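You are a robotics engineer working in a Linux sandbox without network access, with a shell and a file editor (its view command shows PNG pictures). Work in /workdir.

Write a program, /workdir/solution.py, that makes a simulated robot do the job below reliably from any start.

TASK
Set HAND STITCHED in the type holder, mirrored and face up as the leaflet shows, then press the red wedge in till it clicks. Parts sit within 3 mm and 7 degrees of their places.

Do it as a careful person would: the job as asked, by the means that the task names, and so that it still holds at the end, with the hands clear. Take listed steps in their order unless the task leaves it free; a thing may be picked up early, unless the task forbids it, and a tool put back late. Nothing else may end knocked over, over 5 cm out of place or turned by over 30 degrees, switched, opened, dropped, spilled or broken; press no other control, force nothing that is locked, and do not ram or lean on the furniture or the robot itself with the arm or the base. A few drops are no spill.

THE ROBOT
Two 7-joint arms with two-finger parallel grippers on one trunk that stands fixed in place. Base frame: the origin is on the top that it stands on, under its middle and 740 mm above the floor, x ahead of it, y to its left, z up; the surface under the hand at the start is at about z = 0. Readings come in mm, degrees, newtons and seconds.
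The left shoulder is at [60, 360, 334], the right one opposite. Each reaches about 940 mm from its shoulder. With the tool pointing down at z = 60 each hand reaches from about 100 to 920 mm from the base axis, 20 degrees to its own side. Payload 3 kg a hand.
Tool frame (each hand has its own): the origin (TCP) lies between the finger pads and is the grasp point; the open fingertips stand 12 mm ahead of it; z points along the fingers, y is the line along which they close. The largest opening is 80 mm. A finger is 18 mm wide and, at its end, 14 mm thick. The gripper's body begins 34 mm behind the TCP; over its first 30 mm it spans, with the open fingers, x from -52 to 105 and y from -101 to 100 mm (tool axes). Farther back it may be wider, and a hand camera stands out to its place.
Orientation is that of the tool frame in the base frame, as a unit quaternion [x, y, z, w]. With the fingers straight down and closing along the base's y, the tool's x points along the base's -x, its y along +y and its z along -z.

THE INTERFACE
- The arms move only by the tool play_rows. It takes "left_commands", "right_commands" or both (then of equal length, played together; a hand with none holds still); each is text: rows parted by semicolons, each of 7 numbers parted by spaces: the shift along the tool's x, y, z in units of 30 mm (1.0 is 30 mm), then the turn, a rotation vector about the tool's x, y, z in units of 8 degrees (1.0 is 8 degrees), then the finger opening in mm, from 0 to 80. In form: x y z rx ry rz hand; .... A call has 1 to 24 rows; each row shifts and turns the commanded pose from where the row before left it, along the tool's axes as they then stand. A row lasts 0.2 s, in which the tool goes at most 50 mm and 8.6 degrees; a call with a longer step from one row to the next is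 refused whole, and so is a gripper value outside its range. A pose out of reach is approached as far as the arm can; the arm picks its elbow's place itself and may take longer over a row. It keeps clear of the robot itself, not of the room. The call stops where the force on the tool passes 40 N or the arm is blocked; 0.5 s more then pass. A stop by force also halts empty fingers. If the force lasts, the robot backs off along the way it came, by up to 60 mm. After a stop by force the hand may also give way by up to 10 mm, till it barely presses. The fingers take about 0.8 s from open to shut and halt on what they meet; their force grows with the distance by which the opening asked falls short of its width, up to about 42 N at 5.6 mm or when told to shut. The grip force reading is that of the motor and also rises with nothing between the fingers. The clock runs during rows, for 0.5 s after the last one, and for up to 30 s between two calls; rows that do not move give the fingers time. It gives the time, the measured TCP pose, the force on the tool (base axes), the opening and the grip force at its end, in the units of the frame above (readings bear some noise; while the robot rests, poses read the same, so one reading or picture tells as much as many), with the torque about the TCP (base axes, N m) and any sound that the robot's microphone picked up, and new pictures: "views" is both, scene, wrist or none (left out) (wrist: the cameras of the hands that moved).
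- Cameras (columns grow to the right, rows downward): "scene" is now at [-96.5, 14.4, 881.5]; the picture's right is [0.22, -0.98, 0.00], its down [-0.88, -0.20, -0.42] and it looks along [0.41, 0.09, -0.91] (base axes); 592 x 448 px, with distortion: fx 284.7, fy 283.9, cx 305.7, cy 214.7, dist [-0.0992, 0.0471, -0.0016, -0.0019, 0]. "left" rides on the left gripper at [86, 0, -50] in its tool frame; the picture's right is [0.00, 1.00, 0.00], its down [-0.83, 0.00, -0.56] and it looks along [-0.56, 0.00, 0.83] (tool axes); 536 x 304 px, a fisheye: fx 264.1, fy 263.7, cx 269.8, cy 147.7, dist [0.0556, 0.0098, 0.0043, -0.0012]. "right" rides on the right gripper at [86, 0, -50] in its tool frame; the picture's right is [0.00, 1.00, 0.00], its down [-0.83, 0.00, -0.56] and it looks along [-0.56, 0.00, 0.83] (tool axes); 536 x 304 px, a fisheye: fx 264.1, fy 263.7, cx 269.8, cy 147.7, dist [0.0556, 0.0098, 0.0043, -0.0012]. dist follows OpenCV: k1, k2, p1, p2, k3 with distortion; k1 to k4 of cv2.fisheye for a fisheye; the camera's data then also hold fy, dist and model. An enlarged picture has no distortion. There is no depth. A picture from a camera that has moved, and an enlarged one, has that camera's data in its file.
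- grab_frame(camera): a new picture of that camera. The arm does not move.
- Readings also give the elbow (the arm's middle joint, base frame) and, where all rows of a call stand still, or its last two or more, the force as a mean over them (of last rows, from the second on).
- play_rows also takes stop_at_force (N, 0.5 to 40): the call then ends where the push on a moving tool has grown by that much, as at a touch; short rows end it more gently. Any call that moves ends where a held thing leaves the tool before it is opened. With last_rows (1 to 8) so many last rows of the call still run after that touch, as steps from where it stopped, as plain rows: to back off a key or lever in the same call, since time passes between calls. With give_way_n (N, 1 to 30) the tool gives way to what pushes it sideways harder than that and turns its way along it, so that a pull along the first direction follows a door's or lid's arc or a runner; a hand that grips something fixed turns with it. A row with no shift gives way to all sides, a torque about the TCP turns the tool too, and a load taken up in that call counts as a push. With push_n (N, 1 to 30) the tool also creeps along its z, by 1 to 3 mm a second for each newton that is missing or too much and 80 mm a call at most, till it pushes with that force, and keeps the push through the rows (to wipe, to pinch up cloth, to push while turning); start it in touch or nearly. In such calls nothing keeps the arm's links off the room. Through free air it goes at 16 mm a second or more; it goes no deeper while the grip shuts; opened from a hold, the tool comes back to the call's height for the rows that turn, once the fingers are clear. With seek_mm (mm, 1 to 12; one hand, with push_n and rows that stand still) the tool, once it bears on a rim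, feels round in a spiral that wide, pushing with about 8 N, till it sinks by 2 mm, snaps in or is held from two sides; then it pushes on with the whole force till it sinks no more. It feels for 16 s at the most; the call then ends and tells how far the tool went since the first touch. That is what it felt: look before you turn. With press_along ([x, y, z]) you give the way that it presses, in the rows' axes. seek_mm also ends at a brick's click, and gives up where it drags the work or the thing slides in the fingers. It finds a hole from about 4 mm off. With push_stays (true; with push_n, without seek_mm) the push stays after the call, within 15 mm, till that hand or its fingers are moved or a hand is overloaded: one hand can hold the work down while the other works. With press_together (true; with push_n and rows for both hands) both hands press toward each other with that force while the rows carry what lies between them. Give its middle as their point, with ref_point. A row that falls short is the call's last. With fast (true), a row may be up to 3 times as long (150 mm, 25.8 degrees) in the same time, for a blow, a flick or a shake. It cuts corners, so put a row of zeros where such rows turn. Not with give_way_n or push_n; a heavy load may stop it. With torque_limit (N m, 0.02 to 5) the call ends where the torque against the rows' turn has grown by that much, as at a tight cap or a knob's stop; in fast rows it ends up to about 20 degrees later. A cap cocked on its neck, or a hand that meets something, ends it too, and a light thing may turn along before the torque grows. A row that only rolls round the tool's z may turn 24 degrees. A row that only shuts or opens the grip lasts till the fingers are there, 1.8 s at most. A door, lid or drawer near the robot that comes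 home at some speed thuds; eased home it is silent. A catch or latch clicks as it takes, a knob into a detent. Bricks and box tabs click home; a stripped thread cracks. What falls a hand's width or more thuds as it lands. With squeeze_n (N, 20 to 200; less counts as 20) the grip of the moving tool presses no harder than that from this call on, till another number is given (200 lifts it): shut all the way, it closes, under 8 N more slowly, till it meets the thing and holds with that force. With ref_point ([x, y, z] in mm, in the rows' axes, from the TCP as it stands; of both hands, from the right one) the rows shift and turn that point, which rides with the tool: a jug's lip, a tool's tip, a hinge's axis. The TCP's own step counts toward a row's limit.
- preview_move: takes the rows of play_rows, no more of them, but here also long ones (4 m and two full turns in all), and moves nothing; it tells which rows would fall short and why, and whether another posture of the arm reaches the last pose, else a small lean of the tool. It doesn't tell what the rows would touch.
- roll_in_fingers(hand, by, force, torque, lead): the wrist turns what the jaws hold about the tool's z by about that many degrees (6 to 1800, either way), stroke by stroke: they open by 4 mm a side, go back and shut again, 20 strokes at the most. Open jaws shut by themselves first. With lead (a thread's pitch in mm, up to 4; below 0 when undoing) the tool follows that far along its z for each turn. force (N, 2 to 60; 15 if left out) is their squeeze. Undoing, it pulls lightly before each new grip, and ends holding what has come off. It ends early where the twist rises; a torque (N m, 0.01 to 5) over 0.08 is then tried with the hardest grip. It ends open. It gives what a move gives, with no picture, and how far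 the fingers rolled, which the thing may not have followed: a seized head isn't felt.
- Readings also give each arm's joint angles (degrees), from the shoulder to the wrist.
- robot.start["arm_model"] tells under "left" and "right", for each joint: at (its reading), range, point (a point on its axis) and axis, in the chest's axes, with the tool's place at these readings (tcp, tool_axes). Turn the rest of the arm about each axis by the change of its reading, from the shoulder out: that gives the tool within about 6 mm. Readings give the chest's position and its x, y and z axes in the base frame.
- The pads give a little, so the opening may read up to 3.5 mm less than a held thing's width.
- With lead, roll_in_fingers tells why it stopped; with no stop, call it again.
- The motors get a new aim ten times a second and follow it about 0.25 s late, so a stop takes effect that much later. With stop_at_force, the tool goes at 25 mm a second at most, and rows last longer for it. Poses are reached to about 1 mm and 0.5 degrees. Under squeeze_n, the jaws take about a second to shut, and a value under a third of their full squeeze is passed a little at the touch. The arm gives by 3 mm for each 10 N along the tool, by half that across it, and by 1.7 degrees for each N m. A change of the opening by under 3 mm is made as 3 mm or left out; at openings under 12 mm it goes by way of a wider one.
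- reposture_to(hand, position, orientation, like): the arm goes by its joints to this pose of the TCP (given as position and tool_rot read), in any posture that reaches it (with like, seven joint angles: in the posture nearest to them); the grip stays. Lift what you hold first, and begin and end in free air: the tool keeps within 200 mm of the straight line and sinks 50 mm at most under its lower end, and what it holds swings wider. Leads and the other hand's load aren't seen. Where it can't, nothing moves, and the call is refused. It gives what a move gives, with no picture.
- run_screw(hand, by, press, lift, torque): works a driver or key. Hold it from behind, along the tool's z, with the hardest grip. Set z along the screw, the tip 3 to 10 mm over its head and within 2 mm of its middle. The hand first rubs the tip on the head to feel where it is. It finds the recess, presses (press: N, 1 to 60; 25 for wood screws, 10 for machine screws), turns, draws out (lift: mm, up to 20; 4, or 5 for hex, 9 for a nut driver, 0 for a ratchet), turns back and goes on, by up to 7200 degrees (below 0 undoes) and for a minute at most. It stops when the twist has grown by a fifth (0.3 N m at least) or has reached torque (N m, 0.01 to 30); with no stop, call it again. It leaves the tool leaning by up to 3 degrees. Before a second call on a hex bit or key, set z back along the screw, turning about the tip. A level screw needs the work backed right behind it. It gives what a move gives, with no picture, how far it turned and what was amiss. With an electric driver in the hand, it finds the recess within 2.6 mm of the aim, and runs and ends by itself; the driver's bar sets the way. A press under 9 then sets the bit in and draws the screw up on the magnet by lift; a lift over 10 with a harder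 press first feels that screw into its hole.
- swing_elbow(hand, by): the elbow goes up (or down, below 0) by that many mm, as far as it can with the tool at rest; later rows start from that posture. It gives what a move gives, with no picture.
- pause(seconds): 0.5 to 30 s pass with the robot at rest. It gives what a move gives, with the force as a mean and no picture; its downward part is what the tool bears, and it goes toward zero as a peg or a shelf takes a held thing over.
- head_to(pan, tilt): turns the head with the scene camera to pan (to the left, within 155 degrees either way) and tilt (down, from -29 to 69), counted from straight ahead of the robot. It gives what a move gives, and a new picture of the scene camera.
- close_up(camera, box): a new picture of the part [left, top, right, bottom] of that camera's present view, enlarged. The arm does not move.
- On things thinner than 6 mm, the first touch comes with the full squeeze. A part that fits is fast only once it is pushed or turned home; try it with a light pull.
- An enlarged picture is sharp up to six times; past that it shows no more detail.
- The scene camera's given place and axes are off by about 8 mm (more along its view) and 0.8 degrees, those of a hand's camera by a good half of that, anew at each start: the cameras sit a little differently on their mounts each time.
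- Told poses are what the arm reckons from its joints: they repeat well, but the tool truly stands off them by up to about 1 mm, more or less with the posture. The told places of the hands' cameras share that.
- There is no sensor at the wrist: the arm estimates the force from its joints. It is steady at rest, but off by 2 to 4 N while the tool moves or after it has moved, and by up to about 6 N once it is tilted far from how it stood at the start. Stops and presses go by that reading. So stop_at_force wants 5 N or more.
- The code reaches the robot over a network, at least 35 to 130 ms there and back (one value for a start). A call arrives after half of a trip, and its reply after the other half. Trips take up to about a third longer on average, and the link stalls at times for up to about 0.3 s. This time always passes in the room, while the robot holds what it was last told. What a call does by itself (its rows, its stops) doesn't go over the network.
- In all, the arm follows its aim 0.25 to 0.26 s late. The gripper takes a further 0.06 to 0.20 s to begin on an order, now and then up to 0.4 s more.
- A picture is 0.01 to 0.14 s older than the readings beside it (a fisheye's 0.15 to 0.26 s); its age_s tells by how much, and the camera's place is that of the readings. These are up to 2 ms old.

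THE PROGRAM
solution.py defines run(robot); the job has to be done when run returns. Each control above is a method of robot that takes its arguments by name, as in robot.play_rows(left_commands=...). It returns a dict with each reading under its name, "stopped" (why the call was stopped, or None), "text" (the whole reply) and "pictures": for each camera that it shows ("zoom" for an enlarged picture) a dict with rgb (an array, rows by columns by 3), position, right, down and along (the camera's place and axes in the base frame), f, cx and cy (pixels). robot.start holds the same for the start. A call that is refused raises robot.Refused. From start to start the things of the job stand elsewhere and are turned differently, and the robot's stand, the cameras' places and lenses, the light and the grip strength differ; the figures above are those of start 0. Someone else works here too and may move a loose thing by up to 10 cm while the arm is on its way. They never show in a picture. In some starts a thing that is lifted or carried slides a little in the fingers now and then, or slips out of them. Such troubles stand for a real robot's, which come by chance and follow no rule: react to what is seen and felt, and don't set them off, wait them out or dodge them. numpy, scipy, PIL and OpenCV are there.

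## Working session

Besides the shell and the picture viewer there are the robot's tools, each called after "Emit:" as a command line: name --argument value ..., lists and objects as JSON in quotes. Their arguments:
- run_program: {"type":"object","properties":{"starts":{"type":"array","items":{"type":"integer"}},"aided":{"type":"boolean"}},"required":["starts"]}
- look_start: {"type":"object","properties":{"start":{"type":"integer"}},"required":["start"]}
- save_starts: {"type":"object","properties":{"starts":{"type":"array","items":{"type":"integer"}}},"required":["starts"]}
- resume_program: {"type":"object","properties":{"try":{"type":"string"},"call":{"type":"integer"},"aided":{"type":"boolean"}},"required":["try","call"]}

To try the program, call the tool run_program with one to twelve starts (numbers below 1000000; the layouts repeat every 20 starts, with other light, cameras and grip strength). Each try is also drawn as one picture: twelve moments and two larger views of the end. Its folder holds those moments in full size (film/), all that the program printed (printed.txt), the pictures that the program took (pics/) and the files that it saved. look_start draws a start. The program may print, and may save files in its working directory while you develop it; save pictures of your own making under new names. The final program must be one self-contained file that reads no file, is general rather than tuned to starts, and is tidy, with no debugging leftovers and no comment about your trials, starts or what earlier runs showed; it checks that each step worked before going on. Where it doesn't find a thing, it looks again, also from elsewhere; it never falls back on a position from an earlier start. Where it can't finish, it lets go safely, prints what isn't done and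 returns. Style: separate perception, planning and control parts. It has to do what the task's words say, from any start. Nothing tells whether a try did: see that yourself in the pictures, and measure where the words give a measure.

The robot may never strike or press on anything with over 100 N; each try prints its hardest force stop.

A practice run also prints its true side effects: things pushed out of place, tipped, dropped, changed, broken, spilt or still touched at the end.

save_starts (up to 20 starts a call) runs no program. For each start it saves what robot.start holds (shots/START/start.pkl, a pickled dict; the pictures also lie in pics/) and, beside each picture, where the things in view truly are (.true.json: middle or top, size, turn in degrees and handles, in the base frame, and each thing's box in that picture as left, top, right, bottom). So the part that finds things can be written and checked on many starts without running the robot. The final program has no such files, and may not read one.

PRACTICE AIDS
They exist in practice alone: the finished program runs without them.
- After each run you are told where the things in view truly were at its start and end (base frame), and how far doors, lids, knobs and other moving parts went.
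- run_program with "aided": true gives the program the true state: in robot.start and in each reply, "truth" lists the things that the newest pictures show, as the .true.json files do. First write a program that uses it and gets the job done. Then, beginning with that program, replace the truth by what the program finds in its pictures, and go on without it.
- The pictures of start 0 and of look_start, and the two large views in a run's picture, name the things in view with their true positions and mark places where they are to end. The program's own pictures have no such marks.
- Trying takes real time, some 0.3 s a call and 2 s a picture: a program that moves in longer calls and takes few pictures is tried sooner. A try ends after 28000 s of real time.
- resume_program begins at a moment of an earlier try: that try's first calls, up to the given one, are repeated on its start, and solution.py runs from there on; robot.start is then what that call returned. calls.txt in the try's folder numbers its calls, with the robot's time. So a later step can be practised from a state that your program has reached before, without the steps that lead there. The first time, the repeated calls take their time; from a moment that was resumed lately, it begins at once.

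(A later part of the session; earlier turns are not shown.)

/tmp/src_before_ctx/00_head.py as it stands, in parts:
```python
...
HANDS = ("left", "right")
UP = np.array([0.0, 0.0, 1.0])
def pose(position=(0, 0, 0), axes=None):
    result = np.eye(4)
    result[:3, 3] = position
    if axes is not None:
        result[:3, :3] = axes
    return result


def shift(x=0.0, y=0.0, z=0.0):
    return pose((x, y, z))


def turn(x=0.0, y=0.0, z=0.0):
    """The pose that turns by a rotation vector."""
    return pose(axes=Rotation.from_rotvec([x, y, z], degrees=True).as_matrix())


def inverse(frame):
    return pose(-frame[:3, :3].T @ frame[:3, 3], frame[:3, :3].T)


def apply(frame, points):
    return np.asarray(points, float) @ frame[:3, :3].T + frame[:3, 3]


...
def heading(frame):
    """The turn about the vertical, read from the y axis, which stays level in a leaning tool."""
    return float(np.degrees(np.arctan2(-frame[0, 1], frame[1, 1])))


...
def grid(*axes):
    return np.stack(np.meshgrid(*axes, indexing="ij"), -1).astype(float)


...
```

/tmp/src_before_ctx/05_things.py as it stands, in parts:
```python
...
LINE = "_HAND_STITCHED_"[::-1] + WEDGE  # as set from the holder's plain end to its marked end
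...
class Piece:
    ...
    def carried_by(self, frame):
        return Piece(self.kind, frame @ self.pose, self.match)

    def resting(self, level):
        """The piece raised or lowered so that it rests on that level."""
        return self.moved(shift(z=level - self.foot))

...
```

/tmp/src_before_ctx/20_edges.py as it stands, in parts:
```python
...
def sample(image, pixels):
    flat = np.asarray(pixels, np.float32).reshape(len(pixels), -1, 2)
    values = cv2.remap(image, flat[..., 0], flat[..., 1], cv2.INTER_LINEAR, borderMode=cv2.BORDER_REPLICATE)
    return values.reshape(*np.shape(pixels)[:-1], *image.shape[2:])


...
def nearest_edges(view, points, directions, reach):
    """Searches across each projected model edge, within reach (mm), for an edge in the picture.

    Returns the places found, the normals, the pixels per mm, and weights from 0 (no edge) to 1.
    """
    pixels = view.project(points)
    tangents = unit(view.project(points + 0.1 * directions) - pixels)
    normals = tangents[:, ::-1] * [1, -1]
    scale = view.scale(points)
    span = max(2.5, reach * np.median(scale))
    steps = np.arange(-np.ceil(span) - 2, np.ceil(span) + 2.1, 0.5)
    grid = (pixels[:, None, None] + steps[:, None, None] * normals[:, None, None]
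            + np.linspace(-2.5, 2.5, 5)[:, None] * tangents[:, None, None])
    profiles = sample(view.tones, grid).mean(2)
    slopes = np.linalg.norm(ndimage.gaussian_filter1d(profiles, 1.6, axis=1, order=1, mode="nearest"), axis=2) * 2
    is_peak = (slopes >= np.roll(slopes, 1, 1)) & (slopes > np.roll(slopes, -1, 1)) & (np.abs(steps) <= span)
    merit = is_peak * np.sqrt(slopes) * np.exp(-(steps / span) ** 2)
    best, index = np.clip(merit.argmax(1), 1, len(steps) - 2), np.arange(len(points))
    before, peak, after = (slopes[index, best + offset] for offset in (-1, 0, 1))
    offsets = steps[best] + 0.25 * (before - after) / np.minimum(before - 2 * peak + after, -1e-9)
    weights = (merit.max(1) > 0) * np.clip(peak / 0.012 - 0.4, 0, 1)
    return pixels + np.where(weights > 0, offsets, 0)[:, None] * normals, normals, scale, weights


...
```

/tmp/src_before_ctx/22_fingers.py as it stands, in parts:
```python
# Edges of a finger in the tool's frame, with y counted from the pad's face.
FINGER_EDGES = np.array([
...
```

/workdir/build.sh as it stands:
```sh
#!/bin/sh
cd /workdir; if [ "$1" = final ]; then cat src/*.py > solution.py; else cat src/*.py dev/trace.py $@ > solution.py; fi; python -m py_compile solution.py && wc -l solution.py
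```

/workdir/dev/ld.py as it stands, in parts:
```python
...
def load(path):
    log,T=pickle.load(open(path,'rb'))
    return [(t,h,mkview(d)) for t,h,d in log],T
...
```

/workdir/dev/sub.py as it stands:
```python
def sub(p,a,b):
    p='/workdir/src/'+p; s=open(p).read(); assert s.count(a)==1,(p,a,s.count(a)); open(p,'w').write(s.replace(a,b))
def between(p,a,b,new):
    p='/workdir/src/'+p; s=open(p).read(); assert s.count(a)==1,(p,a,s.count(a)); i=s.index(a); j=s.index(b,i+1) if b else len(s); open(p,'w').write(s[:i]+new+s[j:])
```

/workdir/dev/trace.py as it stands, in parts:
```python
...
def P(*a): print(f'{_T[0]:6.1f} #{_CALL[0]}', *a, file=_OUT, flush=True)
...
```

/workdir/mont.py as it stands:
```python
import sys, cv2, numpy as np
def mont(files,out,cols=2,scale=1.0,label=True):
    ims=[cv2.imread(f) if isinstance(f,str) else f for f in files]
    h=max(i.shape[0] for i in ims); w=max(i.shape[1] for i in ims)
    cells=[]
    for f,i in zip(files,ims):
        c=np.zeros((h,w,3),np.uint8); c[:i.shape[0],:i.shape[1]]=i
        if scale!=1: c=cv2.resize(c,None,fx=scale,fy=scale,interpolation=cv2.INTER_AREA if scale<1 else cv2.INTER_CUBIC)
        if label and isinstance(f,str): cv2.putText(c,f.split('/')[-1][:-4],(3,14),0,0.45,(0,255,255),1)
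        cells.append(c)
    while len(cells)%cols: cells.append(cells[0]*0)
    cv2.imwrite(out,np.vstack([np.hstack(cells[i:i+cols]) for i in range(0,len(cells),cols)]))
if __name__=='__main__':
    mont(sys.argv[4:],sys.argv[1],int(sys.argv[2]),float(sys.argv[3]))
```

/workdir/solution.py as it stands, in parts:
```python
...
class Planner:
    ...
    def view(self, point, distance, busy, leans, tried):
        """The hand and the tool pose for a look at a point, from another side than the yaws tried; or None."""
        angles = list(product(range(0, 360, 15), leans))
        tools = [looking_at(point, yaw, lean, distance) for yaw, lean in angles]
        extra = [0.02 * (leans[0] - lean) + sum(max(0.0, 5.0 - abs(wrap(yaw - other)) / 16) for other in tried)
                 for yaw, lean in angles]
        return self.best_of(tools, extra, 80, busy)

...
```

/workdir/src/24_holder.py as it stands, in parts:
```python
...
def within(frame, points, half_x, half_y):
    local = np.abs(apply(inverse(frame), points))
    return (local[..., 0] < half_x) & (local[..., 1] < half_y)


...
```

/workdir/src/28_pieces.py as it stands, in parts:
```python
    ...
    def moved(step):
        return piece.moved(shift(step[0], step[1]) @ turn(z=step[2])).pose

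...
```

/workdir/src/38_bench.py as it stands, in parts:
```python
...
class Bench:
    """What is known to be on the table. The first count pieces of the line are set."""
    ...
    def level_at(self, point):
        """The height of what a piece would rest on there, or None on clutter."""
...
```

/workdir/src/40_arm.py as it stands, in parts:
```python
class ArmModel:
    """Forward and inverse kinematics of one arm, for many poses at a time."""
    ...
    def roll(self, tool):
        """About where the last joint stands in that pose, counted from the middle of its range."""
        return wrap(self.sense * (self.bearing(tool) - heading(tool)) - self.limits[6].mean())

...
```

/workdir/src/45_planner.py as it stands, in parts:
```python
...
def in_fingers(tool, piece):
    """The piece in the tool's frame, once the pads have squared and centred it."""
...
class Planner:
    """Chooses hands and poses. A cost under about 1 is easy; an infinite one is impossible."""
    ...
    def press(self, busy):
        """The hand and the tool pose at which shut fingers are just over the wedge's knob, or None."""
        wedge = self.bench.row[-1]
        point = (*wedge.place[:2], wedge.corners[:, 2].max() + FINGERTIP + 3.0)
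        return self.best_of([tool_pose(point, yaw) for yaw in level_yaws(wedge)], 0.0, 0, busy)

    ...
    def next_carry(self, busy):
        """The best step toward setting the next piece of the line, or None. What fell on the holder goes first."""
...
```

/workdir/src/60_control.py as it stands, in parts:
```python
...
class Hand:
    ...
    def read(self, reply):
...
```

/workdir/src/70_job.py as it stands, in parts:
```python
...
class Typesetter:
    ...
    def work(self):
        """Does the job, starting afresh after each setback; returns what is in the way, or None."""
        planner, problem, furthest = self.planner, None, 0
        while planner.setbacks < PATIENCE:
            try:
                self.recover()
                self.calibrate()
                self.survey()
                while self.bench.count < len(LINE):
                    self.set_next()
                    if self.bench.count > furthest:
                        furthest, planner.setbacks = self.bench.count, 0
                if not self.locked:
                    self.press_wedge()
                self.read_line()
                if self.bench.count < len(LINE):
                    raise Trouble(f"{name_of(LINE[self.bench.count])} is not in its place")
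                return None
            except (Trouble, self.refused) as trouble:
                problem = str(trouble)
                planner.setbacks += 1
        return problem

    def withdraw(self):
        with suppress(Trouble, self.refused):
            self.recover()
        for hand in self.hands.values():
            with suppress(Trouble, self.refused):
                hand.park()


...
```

```bash
cd /workdir && cat src/60_control.py; cat dev/t_plan.py dev/mk_bench.py
```

```text
# ======================================================================================
# Control
# ======================================================================================

ROW_UNITS = (30.0, 30.0, 30.0, 8.0, 8.0, 8.0)
LOFT = 200.0  # from this height up, the arms go by their joints


class Trouble(Exception):
    """A step did not go as planned, so the table has to be looked over again."""


class NoWay(Trouble):
    """A move was not begun, as the arm could not have finished it."""


class Hand:
    """One arm with its gripper and camera."""

    def __init__(self, robot, name):
        self.robot, self.name = robot, name
        self.model = ArmModel(robot.start, name)
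        self.mount = NOMINAL_MOUNT
        self.held = None  # the piece between the fingers, in the tool's frame
        self.heard = ""
        self.parked = False
        self.read(robot.start)
        self.aim, self.opening = self.tool, 80
        self.lens = View(robot.start["pictures"][name], self.tool, self.opening)

    def read(self, reply):
        axes = Rotation.from_quat(reply[f"{self.name}_tool_rot"]).as_matrix()
        self.tool = pose(reply[f"{self.name}_position"], axes)
        self.joints = np.array(reply[f"{self.name}_joint angles"])
        self.gap = reply[f"{self.name}_finger_gap"]
        self.force = np.array(reply[f"{self.name}_contact_force"])
        self.heard += str(reply.get("heard") or "")
        return reply

    def commands(self, poses):
        """The rows that lead from the present aim through these poses, as the robot takes them."""
        rows = [(*difference(here, there) / ROW_UNITS, self.opening) for here, there in zip([self.aim] + poses, poses)]
        return {f"{self.name}_commands": ";".join(" ".join(f"{number:.5f}" for number in row) for row in rows)}

    def can_follow(self, *path):
        """Whether the robot's own preview finds the whole path in reach."""
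        poses = self.model.sweep(self.aim, self.joints[6], path, 250.0, 60.0)
        return not poses or "fall short" not in self.robot.preview_move(**self.commands(poses[:24]))["text"]

    def move(self, *path, step=45.0, settle=1, **guards):
        """Follows the path; returns why it was stopped, or None."""
        poses = self.model.sweep(self.aim, self.joints[6], path, step)
        poses += (poses[-1:] or [self.aim]) * settle
        self.parked = False
        for first in range(0, len(poses), 24):
            part = poses[first:first + 24]
            stopped = self.read(self.robot.play_rows(**self.commands(part), **guards))["stopped"]
            self.aim = self.tool if stopped else part[-1]
            if self.held and self.gap < width_in(self.held) - 4.0:
                self.held = None
                raise Trouble("a piece slipped out of the fingers")
            if stopped:
                return stopped
        return None

    def travel(self, *path, step=45.0):
        """Moves through free air, and makes sure that the tool arrives."""
        for _ in range(3):
            stopped = self.move(*path, step=step)
            if stopped:
                raise Trouble(f"the {self.name} arm was stopped: {stopped}")
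            error = difference(self.aim, self.tool)
            if np.abs(error).max() < 1.5:
                self.aim = nudged(self.aim, 0.3 * error)
                return
            self.aim, path = self.tool, path[-1:]
            if np.abs(error).max() > 15.0:
                break
        raise Trouble(f"the {self.name} arm falls short")

    def grip(self, opening):
        """Opens or shuts the fingers and waits for them."""
        self.opening = opening
        self.move(settle=4)

    def raise_elbow(self):
        """Brings up an elbow that has drifted aside, as it might swing right out on a long way."""
        if abs(self.joints[2]) > 40.0:
            with suppress(self.robot.Refused):
                self.read(self.robot.swing_elbow(hand=self.name, by=200.0))

    def swing_to(self, goal):
        """Goes by the joints to a high pose, in its easiest posture; returns whether that was possible."""
        (easiest,), _ = self.model.solve([goal])
        room = self.model.elbow_room(np.linspace(self.joints, easiest, 20))
        if room.min() < min(room[0], 0.0) - 2.0:
            return False
        try:
            reply = self.robot.reposture_to(hand=self.name, position=goal[:3, 3].tolist(), like=easiest.tolist(),
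                                            orientation=Rotation.from_matrix(goal[:3, :3]).as_quat().tolist())
        except self.robot.Refused:
            return False
        arrived = not self.read(reply)["stopped"] and np.abs(difference(goal, self.tool)).max() < 5.0
        self.aim, self.parked = goal if arrived else self.tool, False
        return arrived

    def rise(self):
        """Goes up to where the arm may move by its joints, and returns that pose."""
        x, _, z = self.aim[:3, 3]
        raised = self.model.aloft(self.aim, 330.0 if x > 470.0 else LOFT)
        if raised[2, 3] > z + 10.0:
            self.move(at_height(self.aim, max(z, 120.0)), raised)
        return raised

    def park(self):
        """Rises to a resting pose in front of the shoulder, out of the other arm's way."""
        if self.parked:
            return
        raised, side = self.rise(), self.model.shoulder[1]
        rest = tool_pose((390.0, side, 560.0), 0.0)
        for y in (0.0, 0.6 * side, 0.3 * side):
            if self.swing_to(rest) or self.swing_to(self.aim) and self.swing_to(rest):
                self.parked = True
                return
            self.move(tool_pose((380.0, y, raised[2, 3]), heading(raised)))
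        raise Trouble(f"the {self.name} arm cannot get back to its rest")

    def look(self, box=None):
        if box is None:
            picture = self.robot.grab_frame(camera=self.name)["pictures"][self.name]
        else:
            picture = self.robot.close_up(camera=self.name, box=[int(edge) for edge in box])["pictures"]["zoom"]
        axes = np.array([picture["right"], picture["down"], picture["along"]]).T @ CAMERA_AXES.T
        tool = pose(self.tool[:3, 3], Rotation.from_matrix(axes).as_matrix())
        return View(picture, tool, self.gap, self.mount)

    def look_at(self, point, width):
        """A close-up of about that width round a point."""
        whole = self.lens.placed(self.tool, self.mount)
        side = min(width * whole.focal[0] / np.linalg.norm(point - whole.camera[:3, 3]), whole.size[1])
        centre = np.clip(whole.project(point), side / 2, whole.size - side / 2)
        return self.look([*(centre - side / 2), *(centre + side / 2)])


exec(open('dev/ld.py').read())
B=pickle.load(open('/tmp/benches.pkl','rb'))
for s in map(int,sys.argv[1:] or range(20,40)):
    st=pickle.load(open(f'shots/{s%20}/start.pkl','rb')); pl=Planner({h:ArmModel(st,h) for h in HANDS})
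    F,trays,cl,ps=B[s]; b=pl.bench=Bench(F,trays,cl,[Piece(*p) for p in ps]); busy='right'; out=''; t0=time.time()
    out+=' '.join(str(v and v[0][0]) for v in [pl.view(F[:3,3],300,busy,(30.,15.),())]+[pl.view(t[:3,3],260,busy,(30.,15.),()) for t in trays])+' | '
    for it in range(30):
        if b.count==16: break
        c=pl.next_carry(busy)
        if c is None: out+=f' {LINE[b.count]}:NONE'; b.count+=1; continue
        busy=c.hand; held=in_fingers(c.pick,c.piece); b.loose.remove(c.piece)
        (j,),_=pl.arms[busy].solve([c.pick])
        r=next(pl.routes(busy,shift(z=32)@c.pick,j[6],shift(z=36)@c.put,15,held))
        hi=max(x[2,3] for x in r)
        out+=f" {c.piece.kind}{'' if c.sets else '>' if c.pick[2,2]<-.999 else '(%.0f,%.0f)'%tuple(np.degrees(np.arcsin(c.pick[2,:2])))}{busy[0]}{c.cost:.1f}"+(f'^{hi:.0f}' if hi>80 else '')+('v' if len(r)>5 else '')
        if c.sets: b.count+=1
        else:
            p=held.carried_by(c.put); ax=np.abs(p.pose[2,:3]).argmax(); v=p.pose[:3,ax]*np.sign(p.pose[2,ax])
            p=p.moved(pose(axes=Rotation.align_vectors([UP],[v])[0].as_matrix())); b.loose.append(p.resting(b.level_at(p.place)))
    print(s,out,f'{time.time()-t0:.0f}s',flush=True)
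exec(open('dev/ld.py').read())
B={}
for s in range(140,160):
    L,V=runlog(f'02[34]_start{s}')
    W=[c for c in L if c[0]=='spot_holder'][0][1][0]
    k=[i for i,c in enumerate(L) if c[0]=='find_again']
    fp=[c for c in (L[k[0]:] if k else L) if c[0]=='find_pieces']
    c=fp[0] if k else fp[1]
    b=c[1][3]; loose=b.loose+([] if k else [p for p in c[2] if b.is_plain(p)]+[c[2] for c in L if c[0]=='locate' and c[2]][:1])
    print(s,b.count,''.join(sorted(p.kind+('' if p.upright else "'") for p in loose)),flush=True)
    B[s-120]=(b.holder,b.trays,clutter_heights(W,b.holder,b.trays),[(p.kind,p.pose) for p in loose])
pickle.dump(B,open('/tmp/benches.pkl','wb'))
```

```bash
cd /workdir && ls /tmp/benches.pkl && cat > dev/t_plan2.py <<'EOF'
exec(open('dev/ld.py').read())
from multiprocessing import Pool
B=pickle.load(open('/tmp/benches.pkl','rb'))
def one(job):
    s,seed=job; rng=np.random.default_rng(seed*100+s)
    st=pickle.load(open(f'shots/{s%20}/start.pkl','rb')); pl=Planner({h:ArmModel(st,h) for h in HANDS})
    F,trays,cl,ps=B[s]; ps=[Piece(*p) for p in ps]; trays=sorted(trays,key=lambda t:-t[1,3])
    t=trays[0]; x=rng.uniform(278,318); dy=rng.uniform(-12,12); yaw=rng.uniform(-9,9)
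    new=shift(x,t[1,3]+dy)@turn(z=yaw); T=new@inverse(shift(*t[:3,3])@turn(z=(heading(t)+45)%90-45))
    ps=[p.carried_by(T) if within(t,p.place,90,90) else p for p in ps]; trays[0]=new
    cl=cl.copy(); cl[:110]=np.roll(cl[:110],int(round(dy/3)),1)
    for _ in range(200):
        G=shift(rng.uniform(245,350),F[1,3]+rng.uniform(-40,40))@turn(z=rng.uniform(0,360)); pts=apply(G,grid(np.linspace(-135,135,20),[-36,36],[0.]).reshape(-1,3))
        if not any(within(t,pts,92,92).any() for t in trays) and pts[:,0].max()<470: F=G; break
    b=pl.bench=Bench(F,trays,cl,ps); busy='right'; out=f'tray {new[:2,3].round()} {yaw:.0f} holder {F[:2,3].round()} {heading(F):.0f} |'; t0=time.time(); n=0
    for it in range(36):
        if b.count==16: break
        c=pl.next_carry(busy)
        if c is None: out+=f' {LINE[b.count]}:NONE'; b.count+=1; continue
        busy=c.hand; held=in_fingers(c.pick,c.piece); b.loose.remove(c.piece); n+=1
        if c.cost>4: out+=f" {c.piece.kind}{'' if c.sets else '>' if c.pick[2,2]<-.999 else '(%.0f,%.0f)'%tuple(np.degrees(np.arcsin(c.pick[2,:2])))}{busy[0]}{c.cost:.1f}"
        if c.sets: b.count+=1
        else:
            p=held.carried_by(c.put); ax=np.abs(p.pose[2,:3]).argmax(); v=p.pose[:3,ax]*np.sign(p.pose[2,ax])
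            p=p.moved(pose(axes=Rotation.align_vectors([UP],[v])[0].as_matrix())); b.loose.append(p.resting(b.level_at(p.place)))
    print(s,seed,out,f'n={n} count={b.count} press={pl.press(busy) is not None} {time.time()-t0:.0f}s',flush=True)
seeds=range(*map(int,sys.argv[1].split(':')))
with Pool(2) as P: P.map(one,[(s,k) for s in map(int,sys.argv[2:]) for k in seeds],1)
EOF
export OMP_NUM_THREADS=1 OPENBLAS_NUM_THREADS=1; timeout 560 python dev/t_plan2.py 0:10 36 21 38
```

```text
/tmp/benches.pkl
36 0 tray [285. 410.] 7 holder [287. 194.] -176 | _(25,-5)l4.5 D(-0,-18)r5.7 H(25,-5)l4.4 _(25,-5)l6.0 n=25 count=16 press=True 14s
36 1 tray [283. 402.] -7 holder [284. 206.] -178 | D(-0,-18)r6.1 H(25,-5)l4.5 _(25,5)r4.4 #>l5.1 n=25 count=16 press=True 17s
36 2 tray [311. 408.] 8 holder [322. 172.] -145 | D(-0,-18)r5.8 _(25,-5)l5.1 n=23 count=16 press=True 11s
36 3 tray [316. 408.] 8 holder [251. 173.] -177 | D(-0,-18)r6.1 _(25,-5)l4.8 n=24 count=16 press=True 14s
36 4 tray [288. 410.] -7 holder [281. 182.] 3 | D(25,-11)r7.3 H(25,0)l4.4 _(25,5)r4.7 n=25 count=16 press=True 16s
36 5 tray [286. 402.] -7 holder [333. 158.] 140 | D(-0,-18)r6.0 H(25,-5)l4.3 _(25,5)r4.3 n=25 count=16 press=True 16s
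36 6 tray [293. 402.] -7 holder [265. 203.] -24 | D(25,-11)r5.9 H(25,0)l4.2 _(25,5)r4.4 n=25 count=16 press=True 15s
36 7 tray [305. 408.] 2 holder [281. 147.] -95 | D(-0,-18)r6.0 H(25,-5)l4.0 _(25,-5)l5.2 n=25 count=16 press=True 17s
36 8 tray [282. 413.] -2 holder [299. 153.] -1 | D(-0,-18)r6.2 H(25,-5)l4.5 _(25,5)r4.7 n=25 count=16 press=True 17s
36 9 tray [290. 417.] 8 holder [309. 156.] -170 | _(25,-5)l4.3 D(-0,-18)r5.7 H(25,-5)l4.3 _(25,-5)l5.7 n=25 count=16 press=True 14s
21 0 tray [309. 385.] 4 holder [254. 108.] -7 | _(25,-5)l5.0 n=21 count=16 press=True 12s
21 1 tray [303. 377.] 6 holder [279. 123.] -159 | H(25,0)l4.2 _(-0,-12)r4.7 n=23 count=16 press=True 9s
21 2 tray [296. 376.] 7 holder [313.  81.] -29 | H(25,0)l4.1 _(-0,-12)r4.2 n=23 count=16 press=True 9s
21 3 tray [304. 392.] -0 holder [321. 102.] -36 | D(-0,-12)r4.0 _(25,5)r4.4 n=22 count=16 press=True 10s
21 4 tray [285. 375.] -4 holder [338. 130.] 129 | n=22 count=16 press=True 6s
21 5 tray [310. 376.] -0 holder [252.  84.] -179 | H(25,0)l4.1 _(25,5)r4.3 n=20 count=16 press=True 5s
21 7 tray [293. 376.] 8 holder [262. 134.] -4 | H(25,0)l4.3 _(-0,-12)r4.1 n=23 count=16 press=True 8s
21 6 tray [299. 382.] 8 holder [265. 135.] -59 | H(25,0)l4.1 _(-0,-12)r5.2 n=24 count=16 press=True 13s
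21 8 tray [314. 380.] 4 holder [257.  86.] 17 | _(25,-5)l4.9 n=20 count=16 press=True 7s
38 0 tray [297. 175.] 4 holder [312. -45.] 14 | E(-0,-18)l4.9 n=20 count=16 press=True 5s
21 9 tray [289. 379.] -6 holder [248. 130.] -66 | n=23 count=16 press=True 9s
38 1 tray [301. 188.] 1 holder [ 313. -106.] 29 | E(-0,-18)l5.0 #>l4.3 n=21 count=16 press=True 6s
38 2 tray [294. 189.] 8 holder [307. -52.] -122 | E(-0,-18)l5.0 n=21 count=16 press=True 5s
38 3 tray [308. 192.] -0 holder [309. -51.] 59 | E(-0,-18)l4.8 n=21 count=16 press=True 5s
38 4 tray [312. 185.] 4 holder [334. -40.] -42 | E(-0,-18)l5.2 n=21 count=16 press=True 6s
38 6 tray [290. 185.] 5 holder [304. -95.] 144 | E(-0,-18)l4.9 n=21 count=16 press=True 5s
38 5 tray [299. 192.] 6 holder [322. -64.] 73 | E(-0,-18)l4.9 #>l4.3 n=22 count=16 press=True 7s
38 8 tray [317. 169.] 7 holder [285. -57.] 135 | E(-0,-18)l4.9 n=20 count=16 press=True 4s
38 7 tray [304. 183.] 6 holder [340. -49.] -107 | E(-0,-18)l5.2 n=21 count=16 press=True 5s
38 9 tray [310. 174.] 7 holder [ 321. -111.] -19 | E(-0,-18)l5.1 n=20 count=16 press=True 4s
```

```bash
cd /workdir && python - <<'EOF'
exec(open('dev/sub.py').read())
sub('20_edges.py','''    grid = (pixels[:, None, None] + steps[:, None, None] * normals[:, None, None]
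            + np.linspace(-2.5, 2.5, 5)[:, None] * tangents[:, None, None])
    profiles = sample(view.tones, grid).mean(2)
''','''    strips = (pixels[:, None, None] + steps[:, None, None] * normals[:, None, None]
              + np.linspace(-2.5, 2.5, 5)[:, None] * tangents[:, None, None])
    profiles = sample(view.tones, strips).mean(2)
''')
sub('22_fingers.py','''# Edges of a finger in the tool's frame''','''# ======================================================================================
# Perception: where a camera sits on its hand
# ======================================================================================

# Edges of a finger in the tool's frame''')
sub('70_job.py','''            except (Trouble, self.refused) as trouble:
                problem = str(trouble)
                planner.setbacks += 1
''','''            except (Trouble, self.refused) as trouble:
                problem = str(trouble)
            except (ValueError, cv2.error) as error:
                problem = f"the pictures could not be made out ({error})"
            planner.setbacks += 1
''')
sub('70_job.py','''    def withdraw(self):
''','''    def withdraw(self):
        """Puts down whatever is still held, and brings both hands clear."""
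''')
EOF
./build.sh final; python -m pyflakes solution.py 2>&1 | head; awk 'length>120{print FILENAME": "FNR}' solution.py
python - <<'EOF'
import ast,re,collections
s=open('/workdir/solution.py').read(); t=ast.parse(s)
words=collections.Counter(re.findall(r'[A-Za-z_]\w*',s))
names=set()
for n in ast.walk(t):
    if isinstance(n,(ast.FunctionDef,ast.ClassDef)): names.add(n.name)
    elif isinstance(n,ast.Name) and isinstance(n.ctx,ast.Store): names.add(n.id)
    elif isinstance(n,ast.Attribute) and isinstance(n.ctx,ast.Store): names.add(n.attr)
    elif isinstance(n,ast.alias): names.add(n.asname or n.name)
print('used once:',[n for n in names if words[n]<2])
for f in ast.walk(t):
    if isinstance(f,ast.FunctionDef):
        loads={n.id for n in ast.walk(f) if isinstance(n,ast.Name) and isinstance(n.ctx,ast.Load)}
        st={n.id for n in ast.walk(f) if isinstance(n,ast.Name) and isinstance(n.ctx,ast.Store)}|{a.arg for a in f.args.args}
        u=st-loads-{'_','self'}
        if u: print(f.name,u)
top=[n.name for n in t.body if isinstance(n,(ast.FunctionDef,ast.ClassDef))]
print('dups',[k for k,v in collections.Counter(top).items() if v>1])
print(re.findall(r'.*(?:open\(|print\(|pickle|DEBUG|truth|TODO).*',s))
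EOF
grep -n "#" solution.py | grep -v "# ====" | cut -c1-150 | sed -n 1,70p; sed -n 280,286p runs/032_start237/calls.txt | cut -c1-260
```

```text
2129 solution.py
python3.13: No module named pyflakes
used once: ['run']
dups []
['        print(f"Not done: {problem}. {count} of {len(LINE)} parts were last seen in place; the wedge is {state}.")', '        print("The line is set and the wedge has clicked in.")']
19:# Geometry
100:# Models of the things
103:SPACER, WEDGE, UNREAD = "_", "#", "?"
104:LINE = "_HAND_STITCHED_"[::-1] + WEDGE  # as set from the holder's plain end to its marked end
106:# The holder's parts as half length, half width and top; its x axis points to the marked end.
115:LEAFLET_HALF, LEAFLET_SLOPE, LEAFLET_TOP = 210.0, 1.9, 275.0  # it leans back, beyond the work
116:RELIEF = 1.5  # how far a letter stands out of its type
144:# The middle lines of the letters' strokes, as they print.
166:    taper: tuple = (1.7, 0.8)  # height and inset
167:    knob: tuple = (0.0, 0.0)  # height and radius
209:SYMMETRY = {"H": 2, "I": 2, "N": 2, SPACER: 2, WEDGE: 4}  # equal turns about the piece's z
282:# Perception: cameras
362:# Perception: fitting the edges of a model to a picture
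470:# Perception: where a camera sits on its hand
473:# Edges of a finger in the tool's frame, with y counted from the pad's face.
503:# Perception: the table, the trays and the holder
677:# Perception: the pieces
680:PIXEL = 0.5  # mm per pixel of a piece's close map
681:FACE_MARGIN = (1.2, 0.8)  # left out round a face, where other things may show
685:KINDS = {"brass": (UNREAD, "I"), "steel": (SPACER,), "red": (WEDGE,)}  # the blocks that differ in shape
839:        for reach in (6.0, 5.0):  # beside another type, the first reading may catch only a part of the letter
891:# Perception: a fallen piece, in any pose, from close views from several sides
894:CUBE = 21  # half the side of a piece's edge pattern, in cells of 1 mm
895:ROAM = 18  # how far from the given point a fallen piece is sought
965:# Perception: checking a piece where it is expected
1037:    return found if found.match > 0.15 and redness > 0.14 else None  # the knob hides most of one edge
1041:# Planning: what is known, and what the arms can reach
1106:# The gripper's body, its rear box, the camera and the wrist, in the tool's frame.
1128:    ROOM = ((20.0, -515.0), (690.0, 760.0))  # the hands keep within this
1177:    ELBOW_LIMITS = (-450.0, -402.0)  # the least y of the upper arm's end and of the elbow joint
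1185:        self.limits[2] = -95.0, 95.0  # with the upper arm twisted farther, the arm gets tangled
1287:# Planning: views, grips and routes
1290:GRIP_HEIGHT = 23.0  # of the TCP over the foot of a standing piece, which keeps the fingers over the rim
1291:FINGERTIP = 12.0  # how far ahead of the TCP the fingers end
1292:PAD_DEPTH = 7.0  # how far ahead of the TCP the pads hold it
1293:FINGER_ROOM = 9.0  # the fingers open by this much more than a piece's width
1294:HOVER = 48.0  # the height over a grip from which the hand looks at it
1295:LEANS = (-35.0, 50.0)  # how far the hand can lean with its fingers at the table
1296:TUMBLES = ((45.0, LEANS[0]), (-30.0, LEANS[1]))  # the leans at which a piece is taken up and put down
1382:        self.failures = []  # (hand, tool pose) at which something went wrong
1383:        self.setbacks = 0  # since the last progress; the more there are, the more the choices vary
1593:# Control
1597:LOFT = 200.0  # from this height up, the arms go by their joints
1615:        self.held = None  # the piece between the fingers, in the tool's frame
1737:# The job
1740:HELD_BOX = [205, 174, 335, 304]  # the part of a hand's picture that shows the piece in the fingers
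1741:OVERVIEWS = {  # the point that a wide picture is aimed at, and the tool's yaw and lean for it
1745:ENTRY_GAP = 3.0  # a piece goes into the slot this far from its neighbour, and is then slid up to it
1746:SLOT_HOVER = 58.0  # from this high over its place, the held piece does not hide its neighbour
1747:PATIENCE = 12  # setbacks in a row, with no further piece set, after which the job is given up
1760:        self.released = 0  # at how many places of the line a piece has been let go
1791:    # ---- Looking round ----
1898:    # ---- Handling ----
280 414.1 s play_rows
281 415.3 s play_rows
282 415.4 s preview_move
283 417.1 s play_rows
284 417.9 s play_rows
285 419.3 s play_rows
286 421.6 s reposture_to
```

```bash
cd /workdir && python - <<'EOF'
exec(open('dev/sub.py').read())
sub('70_job.py','''                problem = f"the pictures could not be made out ({error})"
            planner.setbacks += 1
''','''                problem = f"the pictures could not be made out ({error})"
            planner.setbacks += 1
            print(f"Setback: {problem}.")
''')
EOF
./build.sh final; sed -n '/def work/,$p' solution.py; md5sum solution.py
```

```text
2130 solution.py
    def work(self):
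        """Does the job, starting afresh after each setback; returns what is in the way, or None."""
        planner, problem, furthest = self.planner, None, 0
        while planner.setbacks < PATIENCE:
            try:
                self.recover()
                self.calibrate()
                self.survey()
                while self.bench.count < len(LINE):
                    self.set_next()
                    if self.bench.count > furthest:
                        furthest, planner.setbacks = self.bench.count, 0
                if not self.locked:
                    self.press_wedge()
                self.read_line()
                if self.bench.count < len(LINE):
                    raise Trouble(f"{name_of(LINE[self.bench.count])} is not in its place")
                return None
            except (Trouble, self.refused) as trouble:
                problem = str(trouble)
            except (ValueError, cv2.error) as error:
                problem = f"the pictures could not be made out ({error})"
            planner.setbacks += 1
            print(f"Setback: {problem}.")
        return problem

    def withdraw(self):
        """Puts down whatever is still held, and brings both hands clear."""
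        with suppress(Trouble, self.refused):
            self.recover()
        for hand in self.hands.values():
            with suppress(Trouble, self.refused):
                hand.park()


def name_of(kind):
    return {SPACER: "a spacer", WEDGE: "the wedge", UNREAD: "a type"}.get(kind, f"the type {kind}")


def run(robot):
    setter = Typesetter(robot)
    problem = setter.work()
    setter.withdraw()
    if problem:
        count, state = setter.bench.count if setter.bench else 0, "locked" if setter.locked else "not locked"
        print(f"Not done: {problem}. {count} of {len(LINE)} parts were last seen in place; the wedge is {state}.")
    else:
        print("The line is set and the wedge has clicked in.")
18646f8b2fcb47013821e88e40211e19  solution.py
```

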